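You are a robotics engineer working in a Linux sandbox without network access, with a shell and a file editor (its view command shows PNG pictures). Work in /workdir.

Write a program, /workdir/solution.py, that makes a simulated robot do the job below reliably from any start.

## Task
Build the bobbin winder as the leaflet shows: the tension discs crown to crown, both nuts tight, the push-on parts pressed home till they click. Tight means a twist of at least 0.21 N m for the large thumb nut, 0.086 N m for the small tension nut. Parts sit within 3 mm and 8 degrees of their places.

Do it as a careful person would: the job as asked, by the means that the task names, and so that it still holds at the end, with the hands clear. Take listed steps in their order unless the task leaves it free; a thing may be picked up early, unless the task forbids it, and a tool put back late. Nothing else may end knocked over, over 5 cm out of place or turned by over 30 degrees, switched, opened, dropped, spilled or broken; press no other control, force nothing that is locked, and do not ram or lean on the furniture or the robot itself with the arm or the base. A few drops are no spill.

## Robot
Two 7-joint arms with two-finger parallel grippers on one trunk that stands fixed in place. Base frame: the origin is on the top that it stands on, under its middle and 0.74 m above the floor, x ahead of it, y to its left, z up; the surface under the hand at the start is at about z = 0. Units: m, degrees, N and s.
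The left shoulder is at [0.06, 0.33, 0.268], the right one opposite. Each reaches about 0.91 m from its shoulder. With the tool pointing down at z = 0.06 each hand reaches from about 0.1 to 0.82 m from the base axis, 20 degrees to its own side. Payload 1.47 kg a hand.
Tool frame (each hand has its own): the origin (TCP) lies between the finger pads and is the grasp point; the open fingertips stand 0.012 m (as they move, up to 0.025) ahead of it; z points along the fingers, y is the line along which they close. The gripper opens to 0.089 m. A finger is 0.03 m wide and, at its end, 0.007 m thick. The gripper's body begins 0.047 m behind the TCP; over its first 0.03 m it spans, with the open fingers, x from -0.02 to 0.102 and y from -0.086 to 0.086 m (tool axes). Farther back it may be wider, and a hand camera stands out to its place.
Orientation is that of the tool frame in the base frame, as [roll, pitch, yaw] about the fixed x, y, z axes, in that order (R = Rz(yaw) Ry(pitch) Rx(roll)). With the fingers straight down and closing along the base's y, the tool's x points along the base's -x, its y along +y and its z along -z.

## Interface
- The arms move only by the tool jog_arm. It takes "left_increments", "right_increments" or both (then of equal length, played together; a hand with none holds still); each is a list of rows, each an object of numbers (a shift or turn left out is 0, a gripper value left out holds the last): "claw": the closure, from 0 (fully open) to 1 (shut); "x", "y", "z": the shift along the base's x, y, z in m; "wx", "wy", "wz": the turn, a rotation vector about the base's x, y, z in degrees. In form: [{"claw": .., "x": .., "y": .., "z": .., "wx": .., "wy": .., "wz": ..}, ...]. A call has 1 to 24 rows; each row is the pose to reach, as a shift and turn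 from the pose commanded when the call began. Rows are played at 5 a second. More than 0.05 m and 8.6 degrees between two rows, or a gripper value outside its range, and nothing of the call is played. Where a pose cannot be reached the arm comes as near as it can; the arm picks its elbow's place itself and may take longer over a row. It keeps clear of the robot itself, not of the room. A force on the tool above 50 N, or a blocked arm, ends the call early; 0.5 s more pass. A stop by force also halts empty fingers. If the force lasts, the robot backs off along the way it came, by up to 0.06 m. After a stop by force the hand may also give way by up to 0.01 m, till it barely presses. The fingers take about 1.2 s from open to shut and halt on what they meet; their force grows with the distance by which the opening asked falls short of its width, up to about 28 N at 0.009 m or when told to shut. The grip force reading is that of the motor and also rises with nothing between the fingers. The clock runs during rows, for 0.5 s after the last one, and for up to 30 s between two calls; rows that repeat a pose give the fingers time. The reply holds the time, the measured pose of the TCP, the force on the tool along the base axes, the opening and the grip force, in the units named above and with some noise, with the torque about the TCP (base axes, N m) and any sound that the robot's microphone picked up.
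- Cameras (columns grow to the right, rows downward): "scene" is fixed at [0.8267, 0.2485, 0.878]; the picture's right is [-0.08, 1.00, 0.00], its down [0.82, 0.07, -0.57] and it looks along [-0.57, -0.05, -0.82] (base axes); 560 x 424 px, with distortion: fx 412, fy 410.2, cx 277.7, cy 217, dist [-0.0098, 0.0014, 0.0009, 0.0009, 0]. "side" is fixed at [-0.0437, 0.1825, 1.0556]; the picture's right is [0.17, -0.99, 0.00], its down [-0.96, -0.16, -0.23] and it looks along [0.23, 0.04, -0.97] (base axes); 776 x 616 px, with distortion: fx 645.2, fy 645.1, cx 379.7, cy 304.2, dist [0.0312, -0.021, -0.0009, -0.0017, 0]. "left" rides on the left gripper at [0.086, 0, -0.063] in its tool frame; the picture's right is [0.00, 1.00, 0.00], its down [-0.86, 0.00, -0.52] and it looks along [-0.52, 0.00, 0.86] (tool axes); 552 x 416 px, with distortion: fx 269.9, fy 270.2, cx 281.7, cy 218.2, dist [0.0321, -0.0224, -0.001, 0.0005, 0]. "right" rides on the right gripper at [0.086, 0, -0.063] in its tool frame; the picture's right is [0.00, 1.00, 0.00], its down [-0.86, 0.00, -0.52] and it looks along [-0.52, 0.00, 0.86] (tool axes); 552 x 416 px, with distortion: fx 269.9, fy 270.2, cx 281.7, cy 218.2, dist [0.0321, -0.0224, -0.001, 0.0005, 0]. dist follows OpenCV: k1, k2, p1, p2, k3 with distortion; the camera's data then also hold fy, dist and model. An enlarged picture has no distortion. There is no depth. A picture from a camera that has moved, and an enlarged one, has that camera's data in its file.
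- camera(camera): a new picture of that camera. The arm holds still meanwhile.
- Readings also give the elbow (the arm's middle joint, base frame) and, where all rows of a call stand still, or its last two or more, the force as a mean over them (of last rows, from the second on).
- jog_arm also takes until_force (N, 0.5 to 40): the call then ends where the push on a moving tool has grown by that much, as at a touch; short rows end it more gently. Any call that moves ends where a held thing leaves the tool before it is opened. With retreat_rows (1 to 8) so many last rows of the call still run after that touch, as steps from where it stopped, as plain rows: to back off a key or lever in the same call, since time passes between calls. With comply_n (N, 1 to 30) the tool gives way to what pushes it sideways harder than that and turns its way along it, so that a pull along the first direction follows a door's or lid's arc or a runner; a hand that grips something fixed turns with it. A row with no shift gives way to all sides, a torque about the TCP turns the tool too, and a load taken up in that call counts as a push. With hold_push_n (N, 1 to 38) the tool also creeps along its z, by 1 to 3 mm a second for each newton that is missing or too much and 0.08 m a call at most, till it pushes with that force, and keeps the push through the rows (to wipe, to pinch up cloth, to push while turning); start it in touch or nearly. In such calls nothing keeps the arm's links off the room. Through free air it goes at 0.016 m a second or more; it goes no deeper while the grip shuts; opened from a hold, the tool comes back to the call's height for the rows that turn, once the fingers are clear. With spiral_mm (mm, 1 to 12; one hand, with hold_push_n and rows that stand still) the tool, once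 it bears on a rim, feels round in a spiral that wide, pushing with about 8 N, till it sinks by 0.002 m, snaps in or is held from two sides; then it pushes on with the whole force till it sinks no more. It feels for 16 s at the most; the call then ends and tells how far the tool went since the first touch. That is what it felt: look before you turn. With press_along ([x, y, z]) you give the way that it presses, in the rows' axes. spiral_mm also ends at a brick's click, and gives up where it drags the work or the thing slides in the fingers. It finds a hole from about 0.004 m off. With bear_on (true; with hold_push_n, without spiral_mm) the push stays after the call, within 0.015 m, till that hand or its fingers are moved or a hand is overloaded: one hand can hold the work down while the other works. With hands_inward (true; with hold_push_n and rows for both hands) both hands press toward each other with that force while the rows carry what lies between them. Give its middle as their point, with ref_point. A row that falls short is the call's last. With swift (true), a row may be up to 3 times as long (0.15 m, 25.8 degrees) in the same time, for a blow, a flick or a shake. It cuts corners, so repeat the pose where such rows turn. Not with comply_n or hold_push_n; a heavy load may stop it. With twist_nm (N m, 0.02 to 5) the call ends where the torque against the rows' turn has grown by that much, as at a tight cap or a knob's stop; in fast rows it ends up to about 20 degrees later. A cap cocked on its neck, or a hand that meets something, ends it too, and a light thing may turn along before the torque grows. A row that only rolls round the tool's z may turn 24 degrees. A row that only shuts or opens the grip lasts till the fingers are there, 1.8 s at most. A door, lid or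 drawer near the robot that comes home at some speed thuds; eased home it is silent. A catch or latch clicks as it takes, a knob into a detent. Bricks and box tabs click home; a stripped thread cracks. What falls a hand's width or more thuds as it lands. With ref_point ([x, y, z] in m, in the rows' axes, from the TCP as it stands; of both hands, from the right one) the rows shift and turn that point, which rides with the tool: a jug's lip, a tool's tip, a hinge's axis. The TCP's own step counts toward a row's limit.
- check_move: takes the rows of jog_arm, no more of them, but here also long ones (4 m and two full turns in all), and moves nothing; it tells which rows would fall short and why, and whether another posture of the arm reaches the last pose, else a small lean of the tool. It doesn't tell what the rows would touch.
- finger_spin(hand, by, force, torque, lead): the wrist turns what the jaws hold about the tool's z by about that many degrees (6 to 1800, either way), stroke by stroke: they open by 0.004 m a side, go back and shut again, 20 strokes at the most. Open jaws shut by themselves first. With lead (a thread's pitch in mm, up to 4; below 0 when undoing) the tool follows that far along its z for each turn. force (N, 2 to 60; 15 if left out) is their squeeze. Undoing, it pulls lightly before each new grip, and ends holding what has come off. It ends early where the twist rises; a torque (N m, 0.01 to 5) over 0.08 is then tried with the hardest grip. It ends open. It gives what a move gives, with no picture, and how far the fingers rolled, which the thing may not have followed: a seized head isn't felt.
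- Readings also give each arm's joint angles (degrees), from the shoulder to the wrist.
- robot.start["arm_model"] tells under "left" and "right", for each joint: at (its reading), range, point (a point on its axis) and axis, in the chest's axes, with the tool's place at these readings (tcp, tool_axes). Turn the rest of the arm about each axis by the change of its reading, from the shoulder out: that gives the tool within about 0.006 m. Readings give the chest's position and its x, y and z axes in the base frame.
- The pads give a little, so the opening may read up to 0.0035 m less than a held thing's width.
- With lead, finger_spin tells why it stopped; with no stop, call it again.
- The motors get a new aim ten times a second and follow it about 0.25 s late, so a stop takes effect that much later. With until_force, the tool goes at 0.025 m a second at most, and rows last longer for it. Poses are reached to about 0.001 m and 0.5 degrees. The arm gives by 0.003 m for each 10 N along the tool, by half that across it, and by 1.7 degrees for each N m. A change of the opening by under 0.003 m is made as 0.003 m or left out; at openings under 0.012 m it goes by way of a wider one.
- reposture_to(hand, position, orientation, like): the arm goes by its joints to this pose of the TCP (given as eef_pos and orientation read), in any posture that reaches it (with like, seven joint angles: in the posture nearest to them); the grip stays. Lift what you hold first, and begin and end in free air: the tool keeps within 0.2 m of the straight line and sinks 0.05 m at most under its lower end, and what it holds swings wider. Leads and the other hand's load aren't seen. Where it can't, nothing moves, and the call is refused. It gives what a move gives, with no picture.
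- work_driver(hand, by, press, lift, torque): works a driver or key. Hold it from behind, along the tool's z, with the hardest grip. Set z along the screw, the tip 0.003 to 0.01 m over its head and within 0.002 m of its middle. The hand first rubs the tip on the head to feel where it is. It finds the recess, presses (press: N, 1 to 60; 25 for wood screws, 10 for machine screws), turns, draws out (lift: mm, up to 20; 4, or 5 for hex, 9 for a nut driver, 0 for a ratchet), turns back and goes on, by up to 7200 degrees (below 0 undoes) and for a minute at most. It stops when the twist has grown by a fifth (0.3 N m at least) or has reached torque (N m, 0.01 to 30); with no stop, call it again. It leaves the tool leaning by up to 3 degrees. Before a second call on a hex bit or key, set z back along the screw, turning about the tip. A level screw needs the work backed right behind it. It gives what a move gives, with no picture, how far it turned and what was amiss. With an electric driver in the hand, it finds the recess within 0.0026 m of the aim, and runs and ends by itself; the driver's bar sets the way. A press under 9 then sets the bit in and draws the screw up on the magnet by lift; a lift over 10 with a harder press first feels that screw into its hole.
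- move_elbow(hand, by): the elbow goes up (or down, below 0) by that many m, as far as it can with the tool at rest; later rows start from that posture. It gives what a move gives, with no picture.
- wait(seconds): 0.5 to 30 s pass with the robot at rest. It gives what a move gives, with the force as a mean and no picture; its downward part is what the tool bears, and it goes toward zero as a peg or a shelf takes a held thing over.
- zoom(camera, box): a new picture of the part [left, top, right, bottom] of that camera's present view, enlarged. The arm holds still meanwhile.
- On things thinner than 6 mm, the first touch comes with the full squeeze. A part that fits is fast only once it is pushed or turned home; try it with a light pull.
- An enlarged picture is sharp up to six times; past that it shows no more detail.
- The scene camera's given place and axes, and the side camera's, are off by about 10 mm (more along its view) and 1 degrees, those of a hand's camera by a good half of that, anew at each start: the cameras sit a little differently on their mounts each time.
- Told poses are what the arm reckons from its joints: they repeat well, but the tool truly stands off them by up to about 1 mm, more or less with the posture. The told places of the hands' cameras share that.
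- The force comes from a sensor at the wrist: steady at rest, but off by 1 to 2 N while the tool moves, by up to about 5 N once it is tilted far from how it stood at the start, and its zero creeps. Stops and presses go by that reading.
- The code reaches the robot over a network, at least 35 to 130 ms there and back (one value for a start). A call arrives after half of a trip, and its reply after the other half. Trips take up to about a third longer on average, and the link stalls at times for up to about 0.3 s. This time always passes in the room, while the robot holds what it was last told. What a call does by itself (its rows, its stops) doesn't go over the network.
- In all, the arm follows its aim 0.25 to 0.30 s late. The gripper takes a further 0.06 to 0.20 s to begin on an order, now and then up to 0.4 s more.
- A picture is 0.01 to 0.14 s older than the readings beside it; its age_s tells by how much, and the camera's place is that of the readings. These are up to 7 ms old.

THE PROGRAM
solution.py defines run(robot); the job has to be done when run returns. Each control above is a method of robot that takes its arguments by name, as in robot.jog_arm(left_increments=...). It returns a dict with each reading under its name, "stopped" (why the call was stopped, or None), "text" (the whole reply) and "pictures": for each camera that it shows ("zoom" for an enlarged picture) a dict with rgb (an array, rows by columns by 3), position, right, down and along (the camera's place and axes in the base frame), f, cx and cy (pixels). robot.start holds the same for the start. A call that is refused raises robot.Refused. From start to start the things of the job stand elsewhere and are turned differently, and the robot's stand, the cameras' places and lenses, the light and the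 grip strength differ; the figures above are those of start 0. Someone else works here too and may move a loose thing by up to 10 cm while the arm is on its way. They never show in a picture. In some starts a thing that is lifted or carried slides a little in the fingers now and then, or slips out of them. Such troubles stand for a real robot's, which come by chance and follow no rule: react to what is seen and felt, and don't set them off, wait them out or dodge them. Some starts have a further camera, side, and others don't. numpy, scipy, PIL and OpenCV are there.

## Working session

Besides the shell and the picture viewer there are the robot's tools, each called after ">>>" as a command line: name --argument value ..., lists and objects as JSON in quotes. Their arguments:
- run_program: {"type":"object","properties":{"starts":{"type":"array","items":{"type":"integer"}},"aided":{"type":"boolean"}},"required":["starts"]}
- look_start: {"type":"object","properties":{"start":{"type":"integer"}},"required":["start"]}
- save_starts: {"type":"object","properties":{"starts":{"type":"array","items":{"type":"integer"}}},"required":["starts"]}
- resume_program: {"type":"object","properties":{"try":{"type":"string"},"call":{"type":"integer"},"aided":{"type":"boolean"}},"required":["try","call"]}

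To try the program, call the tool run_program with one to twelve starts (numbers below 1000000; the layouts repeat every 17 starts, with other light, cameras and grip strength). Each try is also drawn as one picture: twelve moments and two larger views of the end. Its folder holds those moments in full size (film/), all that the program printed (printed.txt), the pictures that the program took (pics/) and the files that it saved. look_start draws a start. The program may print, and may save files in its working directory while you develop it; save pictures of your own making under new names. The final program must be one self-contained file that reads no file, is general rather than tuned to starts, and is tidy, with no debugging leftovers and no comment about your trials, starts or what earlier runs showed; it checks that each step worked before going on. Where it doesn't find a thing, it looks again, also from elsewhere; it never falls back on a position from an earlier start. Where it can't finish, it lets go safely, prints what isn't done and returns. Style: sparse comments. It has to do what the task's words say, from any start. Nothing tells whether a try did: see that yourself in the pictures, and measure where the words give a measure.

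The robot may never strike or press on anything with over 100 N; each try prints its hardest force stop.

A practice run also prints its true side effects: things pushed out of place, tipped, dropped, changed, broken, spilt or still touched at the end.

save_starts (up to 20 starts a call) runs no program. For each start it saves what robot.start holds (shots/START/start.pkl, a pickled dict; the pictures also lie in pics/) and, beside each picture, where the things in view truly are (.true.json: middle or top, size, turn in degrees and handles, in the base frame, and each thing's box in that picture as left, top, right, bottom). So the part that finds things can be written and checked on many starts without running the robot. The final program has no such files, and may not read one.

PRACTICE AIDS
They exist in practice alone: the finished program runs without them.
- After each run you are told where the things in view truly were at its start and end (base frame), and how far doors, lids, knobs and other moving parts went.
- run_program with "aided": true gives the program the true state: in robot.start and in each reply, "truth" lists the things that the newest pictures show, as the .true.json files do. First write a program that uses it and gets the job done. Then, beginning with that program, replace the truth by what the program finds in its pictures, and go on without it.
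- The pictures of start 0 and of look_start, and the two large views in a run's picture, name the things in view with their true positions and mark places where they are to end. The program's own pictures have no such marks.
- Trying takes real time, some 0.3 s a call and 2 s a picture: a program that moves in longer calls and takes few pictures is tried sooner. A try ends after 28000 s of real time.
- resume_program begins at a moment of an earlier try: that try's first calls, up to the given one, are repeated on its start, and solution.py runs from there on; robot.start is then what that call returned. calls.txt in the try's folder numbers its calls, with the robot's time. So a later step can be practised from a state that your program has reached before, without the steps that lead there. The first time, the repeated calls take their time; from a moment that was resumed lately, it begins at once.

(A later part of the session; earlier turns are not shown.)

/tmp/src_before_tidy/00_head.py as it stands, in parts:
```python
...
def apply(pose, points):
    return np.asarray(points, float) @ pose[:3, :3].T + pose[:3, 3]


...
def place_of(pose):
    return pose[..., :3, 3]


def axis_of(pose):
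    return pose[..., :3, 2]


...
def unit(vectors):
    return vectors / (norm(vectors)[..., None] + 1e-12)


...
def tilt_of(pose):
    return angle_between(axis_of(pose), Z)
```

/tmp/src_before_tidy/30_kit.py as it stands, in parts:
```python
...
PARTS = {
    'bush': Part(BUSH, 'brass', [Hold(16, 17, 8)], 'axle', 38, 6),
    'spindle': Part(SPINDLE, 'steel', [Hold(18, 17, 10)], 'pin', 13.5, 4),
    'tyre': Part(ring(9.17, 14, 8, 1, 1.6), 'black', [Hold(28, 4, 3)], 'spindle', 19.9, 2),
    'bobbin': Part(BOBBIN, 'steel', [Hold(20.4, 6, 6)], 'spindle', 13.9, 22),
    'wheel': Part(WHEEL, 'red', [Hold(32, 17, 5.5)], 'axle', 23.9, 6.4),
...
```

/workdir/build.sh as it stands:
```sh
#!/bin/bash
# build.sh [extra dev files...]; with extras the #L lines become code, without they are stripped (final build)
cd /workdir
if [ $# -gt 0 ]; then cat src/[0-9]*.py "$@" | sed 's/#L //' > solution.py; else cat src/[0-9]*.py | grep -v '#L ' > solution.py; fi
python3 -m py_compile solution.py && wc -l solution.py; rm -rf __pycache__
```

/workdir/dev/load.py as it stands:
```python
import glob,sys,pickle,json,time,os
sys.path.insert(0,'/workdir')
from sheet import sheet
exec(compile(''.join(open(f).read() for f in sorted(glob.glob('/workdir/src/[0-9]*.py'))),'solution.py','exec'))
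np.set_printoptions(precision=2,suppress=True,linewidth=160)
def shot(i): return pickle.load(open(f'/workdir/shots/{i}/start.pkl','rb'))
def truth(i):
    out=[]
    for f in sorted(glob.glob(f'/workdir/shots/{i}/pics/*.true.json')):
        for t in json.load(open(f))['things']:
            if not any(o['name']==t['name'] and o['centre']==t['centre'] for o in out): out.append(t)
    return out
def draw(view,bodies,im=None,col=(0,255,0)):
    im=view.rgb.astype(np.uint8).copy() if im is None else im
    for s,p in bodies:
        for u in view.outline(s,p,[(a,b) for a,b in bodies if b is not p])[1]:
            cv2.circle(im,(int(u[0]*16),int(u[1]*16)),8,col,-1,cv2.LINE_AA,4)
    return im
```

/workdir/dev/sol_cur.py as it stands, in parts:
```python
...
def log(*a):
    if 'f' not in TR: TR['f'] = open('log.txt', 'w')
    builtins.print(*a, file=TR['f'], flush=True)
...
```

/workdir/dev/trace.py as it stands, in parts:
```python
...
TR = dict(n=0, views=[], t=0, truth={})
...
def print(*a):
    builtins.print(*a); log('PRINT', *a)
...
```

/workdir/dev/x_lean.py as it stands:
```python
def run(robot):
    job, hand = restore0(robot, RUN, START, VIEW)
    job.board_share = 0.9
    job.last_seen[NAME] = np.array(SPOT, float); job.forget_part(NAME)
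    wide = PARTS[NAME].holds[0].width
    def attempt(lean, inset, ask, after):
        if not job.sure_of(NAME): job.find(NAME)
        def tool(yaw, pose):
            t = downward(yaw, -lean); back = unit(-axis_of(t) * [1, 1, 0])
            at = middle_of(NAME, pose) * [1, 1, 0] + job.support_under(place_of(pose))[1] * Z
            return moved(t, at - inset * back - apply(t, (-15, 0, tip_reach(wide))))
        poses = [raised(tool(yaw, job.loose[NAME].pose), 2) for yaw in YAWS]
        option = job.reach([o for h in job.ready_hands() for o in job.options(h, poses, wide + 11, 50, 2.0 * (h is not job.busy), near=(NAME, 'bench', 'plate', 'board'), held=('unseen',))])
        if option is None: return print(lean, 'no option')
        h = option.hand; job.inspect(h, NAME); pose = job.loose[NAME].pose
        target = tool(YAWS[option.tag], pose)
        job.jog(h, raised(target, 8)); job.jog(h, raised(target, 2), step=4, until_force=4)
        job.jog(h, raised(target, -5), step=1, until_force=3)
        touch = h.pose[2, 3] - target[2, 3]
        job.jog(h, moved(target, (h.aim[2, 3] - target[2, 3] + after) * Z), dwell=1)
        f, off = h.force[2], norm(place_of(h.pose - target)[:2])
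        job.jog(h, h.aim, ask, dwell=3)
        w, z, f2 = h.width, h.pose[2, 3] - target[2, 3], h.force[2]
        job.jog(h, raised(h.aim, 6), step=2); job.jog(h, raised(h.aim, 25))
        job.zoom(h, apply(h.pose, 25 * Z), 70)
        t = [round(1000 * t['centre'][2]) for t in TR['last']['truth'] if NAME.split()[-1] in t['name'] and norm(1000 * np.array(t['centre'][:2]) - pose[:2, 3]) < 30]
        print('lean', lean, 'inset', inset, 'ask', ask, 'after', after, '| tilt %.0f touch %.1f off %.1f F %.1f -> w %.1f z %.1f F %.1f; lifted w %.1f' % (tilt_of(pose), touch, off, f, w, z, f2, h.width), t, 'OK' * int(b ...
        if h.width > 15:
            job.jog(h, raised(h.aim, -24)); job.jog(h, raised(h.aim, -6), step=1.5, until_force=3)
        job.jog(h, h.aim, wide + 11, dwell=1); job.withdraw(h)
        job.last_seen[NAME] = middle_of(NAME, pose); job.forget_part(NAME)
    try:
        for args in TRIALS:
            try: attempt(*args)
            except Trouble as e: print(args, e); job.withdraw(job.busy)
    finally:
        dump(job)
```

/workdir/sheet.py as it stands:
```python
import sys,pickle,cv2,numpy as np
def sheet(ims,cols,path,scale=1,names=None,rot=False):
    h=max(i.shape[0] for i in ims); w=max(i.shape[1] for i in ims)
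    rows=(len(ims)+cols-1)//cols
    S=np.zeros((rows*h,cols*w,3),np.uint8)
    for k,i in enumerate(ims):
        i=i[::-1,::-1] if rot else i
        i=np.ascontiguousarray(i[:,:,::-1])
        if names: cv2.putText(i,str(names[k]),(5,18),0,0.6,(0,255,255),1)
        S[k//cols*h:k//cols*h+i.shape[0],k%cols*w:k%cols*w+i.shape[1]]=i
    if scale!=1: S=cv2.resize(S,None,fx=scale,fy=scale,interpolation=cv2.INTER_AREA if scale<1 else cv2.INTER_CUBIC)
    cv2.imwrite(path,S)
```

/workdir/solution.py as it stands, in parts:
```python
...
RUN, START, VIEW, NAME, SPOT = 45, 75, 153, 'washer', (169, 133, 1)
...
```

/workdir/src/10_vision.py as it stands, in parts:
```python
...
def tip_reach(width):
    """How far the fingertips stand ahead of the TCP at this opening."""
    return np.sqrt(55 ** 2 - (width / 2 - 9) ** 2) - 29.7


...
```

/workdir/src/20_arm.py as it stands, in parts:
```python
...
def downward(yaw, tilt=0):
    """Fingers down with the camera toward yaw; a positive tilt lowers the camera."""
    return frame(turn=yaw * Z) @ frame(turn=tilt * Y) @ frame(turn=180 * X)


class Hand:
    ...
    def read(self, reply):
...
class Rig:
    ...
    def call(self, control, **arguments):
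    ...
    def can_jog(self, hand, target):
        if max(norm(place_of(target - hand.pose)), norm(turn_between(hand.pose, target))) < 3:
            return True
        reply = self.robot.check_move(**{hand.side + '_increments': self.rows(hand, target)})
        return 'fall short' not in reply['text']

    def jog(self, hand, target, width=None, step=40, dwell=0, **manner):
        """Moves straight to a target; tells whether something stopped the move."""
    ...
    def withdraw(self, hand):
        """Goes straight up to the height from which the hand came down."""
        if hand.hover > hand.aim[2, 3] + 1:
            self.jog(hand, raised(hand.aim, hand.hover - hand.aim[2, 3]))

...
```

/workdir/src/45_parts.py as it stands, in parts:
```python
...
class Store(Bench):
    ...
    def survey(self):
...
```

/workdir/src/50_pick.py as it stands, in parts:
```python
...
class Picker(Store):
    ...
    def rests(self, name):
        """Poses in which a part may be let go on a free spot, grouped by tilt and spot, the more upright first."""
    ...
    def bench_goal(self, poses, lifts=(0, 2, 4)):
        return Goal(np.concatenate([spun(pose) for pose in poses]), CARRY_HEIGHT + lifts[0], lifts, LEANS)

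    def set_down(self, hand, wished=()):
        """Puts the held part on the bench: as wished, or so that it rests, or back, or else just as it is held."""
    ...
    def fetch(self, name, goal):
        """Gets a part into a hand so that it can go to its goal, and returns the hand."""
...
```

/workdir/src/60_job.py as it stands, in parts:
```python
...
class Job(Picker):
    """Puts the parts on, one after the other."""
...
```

```bash
cd /workdir; grep -n -m1 -B7 'stops so far' runs/046_start75/log.txt | sed -E 's/_increments//; s/ +/ /g' | cut -c1-330;  grep -n -m1 -B3 'stops so far: [24]' runs/046_start75/log.txt | sed -E 's/_increments//; s/ +/ /g' | cut -c1-250; grep -m3 -n '' runs/046_start75/log.txt | cut -c1-200; grep -c 'hardest at 170' runs/046_start75/log.txt
```

```text
1: [1194.8] reposture_to hand:left like:[50, -45, 0, 150, 0, 75, 50] -> [228.3 133. 253.4] w88.8 F [ 0.4 -0.2 -0.2] dq 2.0 | stops so far: 2, the hardest at 170 N
1: [1194.8] reposture_to hand:left like:[50, -45, 0, 150, 0, 75, 50] -> [228.3 133. 253.4] w88.8 F [ 0.4 -0.2 -0.2] dq 2.0 | stops so far: 2, the hardest at 170 N
1:  [1194.8] reposture_to hand:left like:[50, -45, 0, 150, 0, 75, 50] -> [228.3 133.  253.4] w88.8 F [ 0.4 -0.2 -0.2] dq 2.0  | stops so far: 2, the hardest at 170 N
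2:  [1195.8] wait seconds:0.5 -> [228.3 133.  253.2] w88.8 F [ 0.7 -0.1 -0.5]   | stops so far: 2, the hardest at 170 N
3:  view 0 left at [169. 133.   8.] 300
121
```

```bash
cd /workdir; python3 - <<'EOF'
s=open('dev/x_lean.py').read()
a=s.index("    job, hand = restore0"); b=s.index("    def attempt")
s=s[:a]+"    job = TR['job'] = Job(robot); job.survey()\n"+s[b:]
s=s.replace("def attempt(lean, inset, ask, after):\n","def attempt(NAME, lean, inset, ask, after):\n        wide = PARTS[NAME].holds[0].width\n")
s=s.replace("print('lean', lean, 'inset', inset, 'ask', ask, 'after', after, '| tilt","print(NAME[0], lean, inset, ask, after, '| tilt")
s=s.replace("""        for args in TRIALS:
            try: attempt(*args)
            except Trouble as e: print(args, e); job.withdraw(job.busy)
""","""        for NAME in NAMES:
            goal = job.bench_goal(job.rests(NAME)[0])
            job.set_down(job.fetch(NAME, goal), [goal])
            for args in TRIALS:
                try: attempt(NAME, *args)
                except (Trouble, Impasse) as e: print(args, e); job.withdraw(job.busy)
""")
s=s.replace("'| tilt %.0f touch %.1f off %.1f F %.1f -> w %.1f z %.1f F %.1f; lifted w %.1f' % (tilt_of(pose), touch, off, f, w, z, f2, h.width)","'t%.1f o%.1f w%.1f' % (touch, off, w)")
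open('dev/x_lean.py','w').write(s)
EOF
cat > dev/x_cfg.py <<'EOF'
NAMES = ['washer', 'lower disc']
TRIALS = [(lean, inset, 0, 0.6) for _ in range(2) for lean, inset in ((30, -1), (45, 0), (55, 0.7), (63, 0.5), (63, 1.5), (70, 1), (70, 2.5))]
EOF
./build.sh dev/trace.py dev/x_cfg.py dev/x_lean.py
```

```text
2357 solution.py
```

>>> run_program --starts '[0,3]' --aided true

```text
start 0: the program ran to its end; ended at 1078 s after 962 calls; force stops 0; side effects: none; picture: runs/047_start0/film.png
truly, at the start (base frame, m): axle bush middle [0.32, 0.433, 0.012], turned 97.0 degrees; drive wheel middle [0.618, 0.34, 0.013], turned 71.0 degrees; flat washer middle [0.17, 0.057, 0.021], turned -135.0 degrees; bobbin spindle middle [0.436, 0.312, 0.018], turned 147.0 degrees; steel bobbin middle [0.408, 0.418, 0.006], turned -159.0 degrees; tension disc middle [0.131, 0.018, 0.022], turned -135.0 degrees; tension disc middle [0.092, -0.021, 0.022], turned -135.0 degrees; tension spring middle [0.19, -0.014, 0.018], turned -65.0 degrees; felt pad middle [0.209, 0.018, 0.022], turned -135.0 degrees; mint thread spool middle [0.039, -0.155, 0.028], turned 16.0 degrees; large thumb nut middle [0.251, 0.348, 0.008], turned -65.0 degrees; crank knob middle [0.495, 0.156, 0.01], turned -21.0 degrees; rubber tyre middle [0.131, -0.06, 0.024], turned -135.0 degrees; small tension nut middle [0.507, 0.491, 0.006], turned 167.0 degrees; guide post middle [0.308, 0.027, 0.007], turned -25.0 degrees; spool pin middle [0.247, -0.021, 0.047], turned -135.0 degrees
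truly, at the end (base frame, m): axle bush middle [0.32, 0.433, 0.012], turned 97.0 degrees; drive wheel middle [0.618, 0.34, 0.013], turned 71.0 degrees; flat washer middle [0.169, 0.056, 0.021], turned -141.0 degrees; bobbin spindle middle [0.436, 0.312, 0.018], turned 147.0 degrees; steel bobbin middle [0.408, 0.418, 0.006], turned -159.0 degrees; tension disc middle [0.131, 0.017, 0.022], turned -141.0 degrees; tension disc middle [0.092, -0.021, 0.022], turned -135.0 degrees; tension spring middle [0.19, -0.014, 0.018], turned -65.0 degrees; felt pad middle [0.209, 0.018, 0.022], turned -135.0 degrees; mint thread spool middle [0.039, -0.155, 0.028], turned 16.0 degrees; large thumb nut middle [0.251, 0.348, 0.008], turned -65.0 degrees; crank knob middle [0.495, 0.156, 0.01], turned -21.0 degrees; rubber tyre middle [0.131, -0.06, 0.024], turned -135.0 degrees; small tension nut middle [0.507, 0.491, 0.006], turned 167.0 degrees; guide post middle [0.308, 0.027, 0.007], turned -25.0 degrees; spool pin middle [0.247, -0.021, 0.047], turned -135.0 degrees
w 30 -1 0 0.6 t-0.2 o0.3 w24.0 [55] OK
w 45 0 0 0.6 t-0.3 o0.2 w23.5 [51] OK
w 55 0.7 0 0.6 t-0.3 o0.3 w24.7 [52] OK
w 63 0.5 0 0.6 t-0.1 o0.3 w24.7 [52] OK
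w 63 1.5 0 0.6 t-0.0 o0.3 w24.7 [52] OK
w 70 1 0 0.6 t-0.4 o0.2 w23.5 [52] OK
w 70 2.5 0 0.6 t-0.2 o0.1 w23.5 [52] OK
w 30 -1 0 0.6 t-0.3 o0.5 w24.7 [52] OK
w 45 0 0 0.6 t-0.3 o0.1 w24.0 [52] OK
w 55 0.7 0 0.6 t-0.1 o0.5 w24.7 [51] OK
w 63 0.5 0 0.6 t-0.3 o0.3 w24.7 [52] OK
w 63 1.5 0 0.6 t-0.3 o0.2 w24.7 [52] OK
w 70 1 0 0.6 t-0.2 o0.5 w23.5 [52] OK
w 70 2.5 0 0.6 t-0.1 o0.4 w23.5 [52] OK
l 30 -1 0 0.6 t-0.4 o0.6 w25.9 [53] OK
l 45 0 0 0.6 t-0.4 o0.5 w25.9 [52] OK
l 55 0.7 0 0.6 t-0.6 o0.7 w24.7 [53] OK
l 63 0.5 0 0.6 t-0.5 o0.2 w25.2 [53] OK
l 63 1.5 0 0.6 t-0.6 o0.1 w24.7 [52] OK
l 70 1 0 0.6 t-0.5 o0.2 w24.7 [53] OK
l 70 2.5 0 0.6 t-0.3 o0.7 w24.7 [52] OK
l 30 -1 0 0.6 t-0.3 o0.5 w25.7 [52] OK
l 45 0 0 0.6 t-0.4 o0.2 w25.7 [52] OK
l 55 0.7 0 0.6 t-0.4 o0.4 w25.2 [52] OK
l 63 0.5 0 0.6 t-0.4 o0.3 w24.7 [52] OK
l 63 1.5 0 0.6 t-0.4 o0.3 w24.7 [53] OK
l 70 1 0 0.6 t-0.5 o0.3 w24.7 [53] OK
l 70 2.5 0 0.6 t-0.4 o0.3 w24.7 [53] OK

start 3: the program ran to its end; ended at 721 s after 778 calls; force stops 0; side effects: none; picture: runs/047_start3/film.png
truly, at the start (base frame, m): axle bush middle [0.417, 0.122, 0.012], turned 162.0 degrees; drive wheel middle [0.417, 0.393, 0.013], turned -12.0 degrees; flat washer middle [0.28, 0.01, 0.021], turned -90.0 degrees; bobbin spindle middle [0.445, 0.254, 0.018], turned 60.0 degrees; steel bobbin middle [0.501, 0.179, 0.006], turned -55.0 degrees; tension disc middle [0.28, -0.045, 0.022], turned -90.0 degrees; tension disc middle [0.28, -0.1, 0.022], turned -90.0 degrees; tension spring middle [0.324, -0.058, 0.019], turned -79.0 degrees; felt pad middle [0.335, 0.01, 0.022], turned -90.0 degrees; mint thread spool middle [0.489, 0.089, 0.028], turned 119.0 degrees; large thumb nut middle [0.281, 0.552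, 0.008], turned -81.0 degrees; crank knob middle [0.174, 0.341, 0.01], turned -138.0 degrees; rubber tyre middle [0.335, -0.1, 0.024], turned -90.0 degrees; small tension nut middle [0.322, 0.416, 0.006], turned -7.0 degrees; guide post middle [0.459, -0.041, 0.007], turned 17.0 degrees; spool pin middle [0.39, 0.01, 0.047], turned -90.0 degrees
truly, at the end (base frame, m): axle bush middle [0.417, 0.122, 0.012], turned 162.0 degrees; drive wheel middle [0.417, 0.393, 0.013], turned -12.0 degrees; flat washer middle [0.148, 0.05, 0.001], turned -112.0 degrees; bobbin spindle middle [0.445, 0.254, 0.018], turned 60.0 degrees; steel bobbin middle [0.501, 0.179, 0.006], turned -55.0 degrees; tension disc middle [0.157, -0.065, 0.002], turned -93.0 degrees; tension disc middle [0.28, -0.1, 0.022], turned -90.0 degrees; tension spring middle [0.324, -0.058, 0.019], turned -79.0 degrees; felt pad middle [0.335, 0.01, 0.022], turned -90.0 degrees; mint thread spool middle [0.489, 0.089, 0.028], turned 119.0 degrees; large thumb nut middle [0.281, 0.552, 0.008], turned -81.0 degrees; crank knob middle [0.174, 0.341, 0.01], turned -138.0 degrees; rubber tyre middle [0.335, -0.1, 0.024], turned -90.0 degrees; small tension nut middle [0.322, 0.416, 0.006], turned -7.0 degrees; guide post middle [0.459, -0.041, 0.007], turned 17.0 degrees; spool pin middle [0.39, 0.01, 0.047], turned -90.0 degrees
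w 30 -1 0 0.6 t-0.8 o0.6 w0.0 [1] 
w 45 0 0 0.6 t-0.5 o0.2 w0.0 [1] 
w 55 0.7 0 0.6 t-0.2 o0.2 w24.1 [32] OK
w 63 0.5 0 0.6 t-0.5 o0.5 w24.1 [32] OK
w 63 1.5 0 0.6 t-0.4 o0.4 w24.1 [32] OK
70 no option
70 no option
w 30 -1 0 0.6 t-0.8 o0.5 w0.0 [1] 
w 45 0 0 0.6 t-0.6 o0.6 w0.0 [1] 
w 55 0.7 0 0.6 t-0.4 o0.3 w0.0 [1] 
w 63 0.5 0 0.6 t-0.2 o0.6 w0.0 [1] 
w 63 1.5 0 0.6 t-0.5 o0.5 w0.0 [1] 
70 no option
70 no option
l 30 -1 0 0.6 t-0.6 o0.5 w0.0 [2] 
l 45 0 0 0.6 t-0.6 o0.1 w0.0 [2] 
l 55 0.7 0 0.6 t-0.3 o0.5 w0.0 [2] 
l 63 0.5 0 0.6 t-0.3 o0.3 w0.0 [2] 
l 63 1.5 0 0.6 t-0.5 o0.6 w0.0 [2] 
70 no option
70 no option
l 30 -1 0 0.6 t-0.9 o0.5 w24.1 [32] OK
l 45 0 0 0.6 t-0.6 o0.6 w0.0 [2] 
l 55 0.7 0 0.6 t-0.4 o0.4 w0.0 [2] 
l 63 0.5 0 0.6 t-0.5 o0.2 w0.0 [2] 
l 63 1.5 0 0.6 t-0.4 o0.4 w0.0 [2] 
70 no option
70 no option
```

```bash
cd /workdir; python3 - <<'EOF'
s=open('dev/x_lean.py').read()
s=s.replace("goal = job.bench_goal(job.rests(NAME)[0])","goal = job.bench_goal(job.rests(NAME)[0], (0, 2, 4, 6, 8))")
s=s.replace("        job.jog(h, h.aim, ask, dwell=3)\n","""        if ask < 0:
            r = job.call('finger_spin', hand=h.side, by=-12, force=-ask, lead=-1); h.aim = h.pose
            log('SPIN', r['text'][:400])
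        else:
            job.jog(h, h.aim, wide + 4.5, dwell=1); job.jog(h, h.aim, wide - ask, dwell=3)
""")
s=s.replace("t = downward(yaw, -lean); back = unit(-axis_of(t) * [1, 1, 0])","t = downward(yaw, -lean); back = downward(yaw)[:3, 0] * -1")
s=s.replace("apply(t, (-15, 0, tip_reach(wide)))","apply(t, (-15 * (lean > 0), 0, tip_reach(wide)))")
s=s.replace("'t%.1f o%.1f w%.1f' % (touch, off, w)","'w%.1f' % w")
s=s.replace("if h.width > 15:","if h.width > 15 and t and t[0] > 20:")
s=s.replace("[round(1000 * t['centre'][2]) for t","[round(1000 * t['centre'][2] - place_of(pose)[2]) for t")
open('dev/x_lean.py','w').write(s)
EOF
python3 - <<'EOF'
import sys; sys.path.insert(0,'/workdir/dev')
from load import *
t=downward(0,-60); print(axis_of(t), downward(0)[:3,0], apply(t,(-15,0,25)), apply(t,(15,0,25)))
EOF
```

```text
[ 0.87 -0.   -0.5 ] [1. 0. 0.] [ 14.15  -0.   -25.49] [29.15 -0.    0.49]
```

```bash
cd /workdir; cat build.sh; wc -l src/*.py; cat src/50_pick.py
```

```text
#!/bin/bash
# build.sh [extra dev files...]; with extras the #L lines become code, without they are stripped (final build)
cd /workdir
if [ $# -gt 0 ]; then cat src/[0-9]*.py "$@" | sed 's/#L //' > solution.py; else cat src/[0-9]*.py | grep -v '#L ' > solution.py; fi
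python3 -m py_compile solution.py && wc -l solution.py; rm -rf __pycache__
    90 src/00_head.py
   344 src/10_vision.py
   460 src/20_arm.py
   130 src/30_kit.py
   194 src/40_find.py
   311 src/45_parts.py
   325 src/50_pick.py
   402 src/60_job.py
  2256 total


# ---------------------------------------------------------------- taking and putting down

CARRY_HEIGHT = 68
LEANS = tuple(sign * lean for lean in (0, 12, 20, 26, 35, 45, 55, 63, 70) for sign in (1, -1))

# A held part is to come down by rise to any of the poses, and may be let go above it by any of the lifts.
Goal = namedtuple('Goal', 'poses rise lifts leans')


def squared(pose):
    """The same axis and foot, with x in the upright plane through the axis."""
    return frame(place_of(pose), heading(axis_of(pose)) * Z) @ frame(turn=tilt_of(pose) * Y)


def reversed_pose(name, pose):
    return pose @ frame(PARTS[name].solid.height * Z, 180 * X)


def spun(pose):
    return np.array([pose @ frame(turn=spin * Z) for spin in YAWS])


class Picker(Store):
    """Takes loose parts so that they can be brought to a goal, by way of the bench if need be."""

    def grasps(self, name, pose, hold, leans):
        """Tool poses that take a part across its axis with the fingertips clear of its support, and their costs."""
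        contact, skin = apply(pose, hold.height * Z), apply(pose, skin_of(PARTS[name].solid)[:, :3])
        headroom = contact[2] - self.support_under(middle_of(name, pose))[1] - 0.7
        tools, costs = [], []
        for yaw in YAWS:
            square = squared(pose) @ downward(yaw)
            plumb = 5 * round(np.degrees(np.arctan2(-square[2, 0], -square[2, 2])) / 5)
            for tilt in {0, *(plumb + lean for lean in leans)}:
                tool = square @ frame(turn=tilt * Y)
                lean, roll, down = -tool[2, :3]
                room = headroom - abs(roll) * (hold.width / 2 + 7)
                overhang = min(room, hold.depth + 12 * abs(lean)) / (2 * abs(lean) + 1e-6)
                least = np.clip(FINGER_HALF_WIDTH - overhang, 0, 10)
                asides = {np.sign(lean) * least, *((-9, 9) if leans or tilt else ())}
                for aside in asides if down > 0.3 > abs(roll) else ():
                    depth = min(hold.depth, (room - FINGER_HALF_WIDTH * abs(lean) + aside * lean) / down)
                    at = moved(tool, contact - apply(tool, (aside, 0, tip_reach(hold.width) - depth)))
                    x, y, z = apply(inverse(at), skin).T
                    between = (abs(x) < FINGER_HALF_WIDTH + 1) & (z < tip_reach(hold.width) + 0.5)
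                    if depth > min(2.5, headroom - 0.3) and (abs(y[between]) <= hold.width / 2 + 0.5).all():
                        tools.append(at)
                        costs.append(abs(tilt) / 25 + 2 * lean ** 2 + 12 * abs(roll) + 4 / max(depth, 1)
                                     + abs(aside) / 8)
        return np.reshape(tools, (-1, 4, 4)), np.array(costs)

    def grasp_room(self, name, pose, hold, tools):
        """The room round the fingers while they close on a part."""
        near = (name, self.support_under(middle_of(name, pose))[0])
        return np.minimum(*(self.hand_room(tools, hold.width + more, near=near, held=('unseen',)) for more in (0, 11)))

    def place_options(self, hand, name, grip, width, goal):
        """Ways to bring a part, gripped like this, to a goal; each is tagged with the part's pose and the lift."""
        tools, held = goal.poses @ inverse(grip), (name, 'unseen')
        lifts = np.full(len(tools), np.inf)
        for lift in goal.lifts:
            index = np.flatnonzero(lifts == np.inf)
            lifted = raised(tools[index], lift)
            room = np.minimum(*(self.hand_room(lifted, width + more, held=held) for more in (1.5, 7)))
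            lifts[index[room > 0.7]] = lift
        index = np.flatnonzero(lifts < np.inf)
        poses, tools, lifts = goal.poses[index], tools[index], lifts[index]
        return [option._replace(tag=(poses[option.tag], lifts[option.tag])) for option in self.options(
            hand, raised(tools, lifts), width + 7, goal.rise - lifts, 0.3 * lifts, held=held)]

    def picks(self, name, pose, leans):
        """Ways to take a part; each is tagged with the part's pose and the hold."""
        part, picks = PARTS[name], []
        near = (name, self.support_under(middle_of(name, pose))[0])
        rise = max(CARRY_HEIGHT, part.solid.height * abs(pose[2, 2]) + 25 - part.holds[0].height + part.holds[0].depth)
        for way_up in [pose, reversed_pose(name, pose)] if name in REVERSIBLE else [pose]:
            for hold in part.holds[:None if leans else 1]:
                tools, costs = self.grasps(name, way_up, hold, leans)
                costs = costs + 12 * np.exp(-self.grasp_room(name, pose, hold, tools).clip(-5) / 0.8)
                picks += [pick._replace(tag=(way_up, hold), cost=pick.cost + 0.5 * (hand is not self.busy))
                          for hand in self.ready_hands()
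                          for pick in self.options(hand, tools, hold.width + 11, rise, costs, near, ('unseen',))
                          if pick.cost < 40]
        return sorted(picks, key=lambda pick: pick.cost)

    def plan(self, name, pose, goal):
        """The picks from which a part can be brought to a goal, with their whole cost."""
        plans, onward, cheapest = [], {}, np.inf
        for leans in ((), goal.leans)[:1 + bool(goal.leans)]:
            for pick in self.picks(name, pose, leans):
                if pick.cost > cheapest + 1:
                    break
                grip = inverse(pick.pose) @ pick.tag[0]
                key = (pick.hand.side, *np.round(np.r_[place_of(grip) / 2, 12 * grip[:3, 0 if name == 'wheel' else 2]]))
                if key not in onward:
                    onward[key] = self.place_options(pick.hand, name, grip, pick.tag[1].width, goal)[:1]
                for place in onward[key]:
                    plans.append(pick._replace(cost=pick.cost + place.cost))
                    cheapest = min(cheapest, plans[-1].cost)
            if cheapest < 13:
                break
        return plans

    def pick(self, name, goal):
        """Takes a loose part; returns the hand, or None if no grasp leads to the goal."""
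        for count in range(4):
            option = self.reach(self.plan(name, self.loose[name].pose, goal))
            if option is None:
                return None
            hand, (planned, hold) = option.hand, option.tag
            self.inspect(hand, name)
            pose = self.loose[name].pose
            pose = reversed_pose(name, pose) if name in REVERSIBLE and axis_of(pose) @ axis_of(planned) < 0 else pose
            before, after = (apply(each, hold.height * Z) for each in (planned, pose))
            turn = (turn_between(planned, pose) if name == 'wheel'
                    else np.degrees(np.cross(axis_of(planned), axis_of(pose))))
            #L log('PICK', name, hand.side, 'cost %.1f' % option.cost, 'lean %.0f' % (180 - tilt_of(option.pose)), 'off', after - before, turn, 'grip', place_of(inverse(option.pose) @ planned))
            target = frame(after, turn) @ frame(-before) @ option.pose
            change = max(norm(after - before) / 3, abs(after - before)[2], norm(turn) / 4)
            if (axis_of(pose) @ axis_of(planned) > 0 and change < 1 + count / 3
                    and self.grasp_room(name, pose, hold, target[None])[0] > 1 - count / 2):
                self.grasp(hand, name, pose, hold, target)
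                return hand
        raise Trouble(f'the {name} could not be measured')

    def grasp(self, hand, name, pose, hold, target):
        tips = apply(target, finger_spheres(hold.width)[-4:, :3])[:, 2].min() - 0.5
        top = apply(pose, skin_of(PARTS[name].solid)[:, :3])[:, 2].max()
        advance = (tip_reach(hold.width) - tip_reach(hand.width)) * -target[2, 2]
        close_to_support = tips < self.support_under(middle_of(name, pose))[1] + 1.5
        self.jog(hand, raised(target, max(top + 8 - tips, 10)))
        if (self.jog(hand, raised(target, 3), step=4, until_force=4)
                or self.jog(hand, raised(target, -(advance + 2) * close_to_support), step=1, until_force=3)):
            self.jog(hand, raised(hand.aim, advance + 0.4))
        elif close_to_support:
            self.jog(hand, target)
        if hand.pose[2, 3] < target[2, 3] + 2.5:
            self.jog(hand, hand.aim, 0, dwell=2)
        self.forget_part(name)
        self.last_seen[name] = middle_of(name, pose)
        if not hold.width - 4 < hand.width < hold.width + 2:
            raise Trouble(f'the fingers missed the {name}')
        grip = inverse(hand.pose) @ pose
        contact = apply(grip, hold.height * Z)
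        square = np.degrees(np.cross(axis_of(grip), unit(axis_of(grip) * [1, 0, 1])))
        hand.held, hand.held_width, hand.came_from = name, hand.width, pose
        self.origins.setdefault(name, pose)
        self.set_grip(hand, frame(contact * [1, 0, 1], square) @ frame(-contact) @ grip)
        self.sort_out()
        self.measure_grip(hand, resting=True)
        self.jog(hand, raised(hand.aim, 6), step=3)
        self.withdraw(hand)

    def set_grip(self, hand, grip):
        hand.grip, hand.load = grip, carried(grip[None], skin_of(PARTS[hand.held].solid))[0]

    def measure_grip(self, hand, resting=False):
        """Sees how the part sits between the fingers; tells whether it has slid.

        One picture hardly tells a shift along the fingers from one across them. But while the part still rests its
        height is known, and later it is far likelier to slide down than aside."""
        name = hand.held
        view = self.zoom(hand, middle_of(name, hand.pose @ hand.grip), 22 + size_of(name))
        down = unit(-view.tool[2, :3] * [1, 0, 1])
        axes = np.array([np.cross(Y, down), Y, down])

        def grip_at(x):
            return swung(name, hand.grip, np.r_[x[:3] @ axes, x[3:]])

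        def bodies(x):
            return [(view, *body) for body in bodies_of(name, view.tool @ grip_at(x))]

        def share(x, slack=0.25):
            found, length = view.support(*bodies(x)[0][1:], slack=slack)
            return found * min(1, length / (whole + 1e-6))

        def fitted(asides, drops, tilts, sigma):
            starts = [np.r_[aside, 0.0, drop, 0, tilt, 0] for aside in asides for drop in drops for tilt in tilts]
            rough = max(starts, key=lambda x: share(x, 0.6) - 0.015 * norm(x * [1, 0, 0.35, 0, 0.3, 0]))
            return fit(bodies, rough, sigma, [2, 1.2, 0.7, 0.4, 0.3])

        whole = view.support(*bodies(np.zeros(6))[0][1:])[1]
        if resting:
            x = fitted([0], [0], [0], [1.5, 0.5, 0.15, 0.4, 0.5, 2])
        else:
            x = fitted([0], range(-4, 13), [0], [0.12, 0.3, 2, 0.3, 0.4, 2])
            free = fitted(np.arange(-7.5, 8, 1.5), (-4, -2, 0, 2, 4), range(-20, 21, 5), [2, 0.5, 2, 0.7, 4, 2])
            #L log('   likely', x, '%.2f' % share(x), 'free', free, '%.2f' % share(free))
            x = free if share(free) > share(x) + 0.3 else x
        self.set_grip(hand, grip_at(x))
        #L log('GRIP', name, 'rest' if resting else '', x, '%.2f' % share(0 * x)); truth_grip(hand)
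        return (abs(x[[0, 2, 4]]) > [1.5, 1.5, 3]).any()

    def let_go(self, hand, width):
        hand.empty()
        self.set_jaws(hand, width + 8)
        self.withdraw(hand)

    def free_spots(self):
        """A few places on the bench with room round them, within easy reach of the hands; the best first."""
        grid = apply(self.room, np.mgrid[-400:401:20, -280:141:20, 0:1].reshape(3, -1).T)
        room = distances(self.blocks(('bench', 'unseen')), np.c_[grid + 6 * Z, np.zeros(len(grid))])
        stretch = np.mean([((norm(grid - hand.foot) - 420) / 160) ** 2 for hand in self.ready_hands()], 0)
        sides = np.cross(self.busy.foot, np.vstack([place_of(self.plate), grid]))[:, 2] > 0
        past_mast = sides[1:] != sides[0]
        costs, spots = 12 * np.exp(-room / 35) + stretch + 4 * past_mast + norm(grid - place_of(self.plate)) / 300, []
        for _ in range(3):
            spots.append(grid[costs.argmin()])
            costs = costs + 20 * (norm(grid - spots[-1]) < 130)
        return spots

    def rests(self, name):
        """Poses in which a part may be let go on a free spot, grouped by tilt and spot, the more upright first."""
        solid, spots = PARTS[name].solid, self.free_spots()
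        tilts = [tilt for tilt in map(tilt_of, solid.stances) if tilt < 135]
        if tilts[0] < 1:
            tipping = np.degrees(np.arctan2(solid.outline[solid.outline[:, 1] < 0.1, 0].max(), solid.middle[2]))
            tilts += [share * tipping for share in (0.4, 0.8) if tipping > 40]
        return [standing(solid, tilt, spot) for tilt in sorted(tilts) for spot in spots]

    def bench_goal(self, poses, lifts=(0, 2, 4)):
        return Goal(np.concatenate([spun(pose) for pose in poses]), CARRY_HEIGHT + lifts[0], lifts, LEANS)

    def set_down(self, hand, wished=()):
        """Puts the held part on the bench: as wished, or so that it rests, or back, or else just as it is held."""
        name = hand.held
        as_held = standing(PARTS[name].solid, tilt_of(hand.pose @ hand.grip), self.free_spots()[0])
        goals = [self.bench_goal(poses) for poses in (*self.rests(name), [hand.came_from])]
        for goal in (*wished, *goals, self.bench_goal(as_held, range(0, 30, 3))):
            option = self.reach(self.place_options(hand, name, hand.grip, hand.held_width, goal))
            if option is not None:
                self.jog(hand, raised(option.pose, 14))
                self.jog(hand, raised(option.pose, -1.5 * (option.tag[1] == 0)), step=1.5, until_force=3)
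                self.last_seen[name] = middle_of(name, hand.pose @ hand.grip)
                return self.let_go(hand, hand.width + 4)
        raise Impasse(f'the {name} can be neither put on nor put down')

    def stopovers(self, name, goal):
        """Goals on free spots for a part: more upright than it is, or at least so that it can go on to its goal."""
        tilt = tilt_of(self.loose[name].pose)
        tilt = min(tilt, 180 - tilt) if name in REVERSIBLE else tilt
        if tilt > 135:
            yield from (self.bench_goal(poses) for poses in self.rests(name) if tilt_of(poses[0]) > tilt - 110)
            yield from self.overturns(name)
            return
        for poses in self.rests(name):
            if tilt_of(poses[0]) > tilt - 20:
                plans = [self.plan(name, pose, goal) if tilt_of(pose) < tilt + 35 else [] for pose in poses]
                costs = [min((pick.cost for pick in plan), default=np.inf) for plan in plans]
                poses = [pose for pose, cost in zip(poses, costs) if cost < min(*costs, 20) + 2.5]
            if poses:
                yield self.bench_goal(poses)

    def overturns(self, name):
        """Goals for a part that lies upside down: just past its tipping point, as low as the hand allows.

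        A thin one goes back onto its peg first, where the fingers can take it aslant."""
        solid, spots = PARTS[name].solid, self.free_spots()
        for lift, past in ((0, 30), (0, 18), (20, 30), (20, 18), (0, 9), (20, 9)):
            poses = [pose for spot in spots[:2] for pose in standing(solid, tipping(solid) - past, spot)]
            yield self.bench_goal(poses, range(lift, lift + 20, 4))
        if name in self.origins and norm(place_of(self.origins[name] - self.loose[name].pose)) > 20:
            yield self.bench_goal([reversed_pose(name, self.origins[name])])

    def rearrange(self, name, goal):
        for stopover in self.stopovers(name, goal) if self.picks(name, self.loose[name].pose, LEANS) else ():
            hand = self.pick(name, stopover)
            if hand is not None:
                #L log('REARRANGE', name, '->', tilt_of(stopover.poses[0]), place_of(stopover.poses[0]), stopover.lifts)
                return self.set_down(hand, [stopover])
        self.nudge(name)

    def drags(self, name):
        """Ways to put the shut fingertips on a part's top; each is tagged with a drag toward freer ground."""
        skin = apply(self.loose[name].pose, skin_of(PARTS[name].solid)[:, :3])
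        crest = skin[skin[:, 2] > skin[:, 2].max() - 1].mean(0)
        blocks = self.blocks(('bench', 'unseen', name, self.support_under(crest)[0]))
        corners = [(x, y, tip_reach(0)) for x in (-FINGER_HALF_WIDTH, FINGER_HALF_WIDTH) for y in (-7, 7)]
        manner, poses, ways, costs = dict(near=(name,), held=('unseen',)), [], [], []
        for yaw in YAWS:
            way = 40 * downward(yaw)[:3, 0]
            room = [distances(blocks, np.c_[skin + share * way, 0 * skin[:, 0]]).min() for share in (0.2, 0.5, 1)]
            for lean, turn in np.mgrid[0:51:25, 0:360:90].reshape(2, -1).T:
                pose = frame(turn=lean * np.cross(Z, unit(way))) @ downward(yaw + turn)
                tips = apply(pose, corners)
                back = 0.2 * (lean == 0 and turn % 180 == 0)
                pose = moved(pose, crest - back * way - tips[tips[:, 2] < tips[:, 2].min() + 1].mean(0))
                if self.hand_room(np.linspace(pose, moved(pose, way), 5), 0, **manner).min() > 0.5:
                    poses, ways = poses + [pose], ways + [way]
                    costs.append(3 * np.exp(-np.array(room) / 8).sum() - 5 * back + lean / 20 + self.random.uniform())
        return [option._replace(tag=ways[option.tag]) for hand in self.ready_hands() for rise in (CARRY_HEIGHT, 15)
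                for option in self.options(hand, poses, 0, rise, np.add(costs, 60 / rise), **manner)]

    def nudge(self, name):
        option = self.reach(self.drags(name))
        if option is None:
            raise Trouble(f'the {name} is out of reach')
        hand, way = option.hand, option.tag
        #L log('NUDGE', name, place_of(option.pose), way, 'lean %.0f cost %.1f' % (180 - tilt_of(option.pose), option.cost))
        self.last_seen[name] = middle_of(name, self.loose[name].pose) + 0.7 * way
        self.forget_part(name)
        self.jog(hand, raised(option.pose, 8))
        self.jog(hand, option.pose, step=1.5, until_force=3)
        self.jog(hand, hand.aim, dwell=10, hold_push_n=5, press_along=[0, 0, -1])
        self.jog(hand, moved(hand.aim, way), step=3, hold_push_n=5, press_along=[0, 0, -1])
        self.jog(hand, raised(hand.aim, 12), step=4)
        self.withdraw(hand)

    def fetch(self, name, goal):
        """Gets a part into a hand so that it can go to its goal, and returns the hand."""
        for count in range(5):
            if not self.sure_of(name):
                self.find(name)
            hand = self.pick(name, goal)
            if hand is not None:
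                return hand
            if count == 0:
                hand, _ = self.look(self.ready_hands(), middle_of(name, self.loose[name].pose), 170, 200, skip=(name,))
                if hand is not None:
                    self.inspect(hand, name)
            else:
                self.rearrange(name, goal)
        raise Trouble(f'the {name} is out of reach')
```

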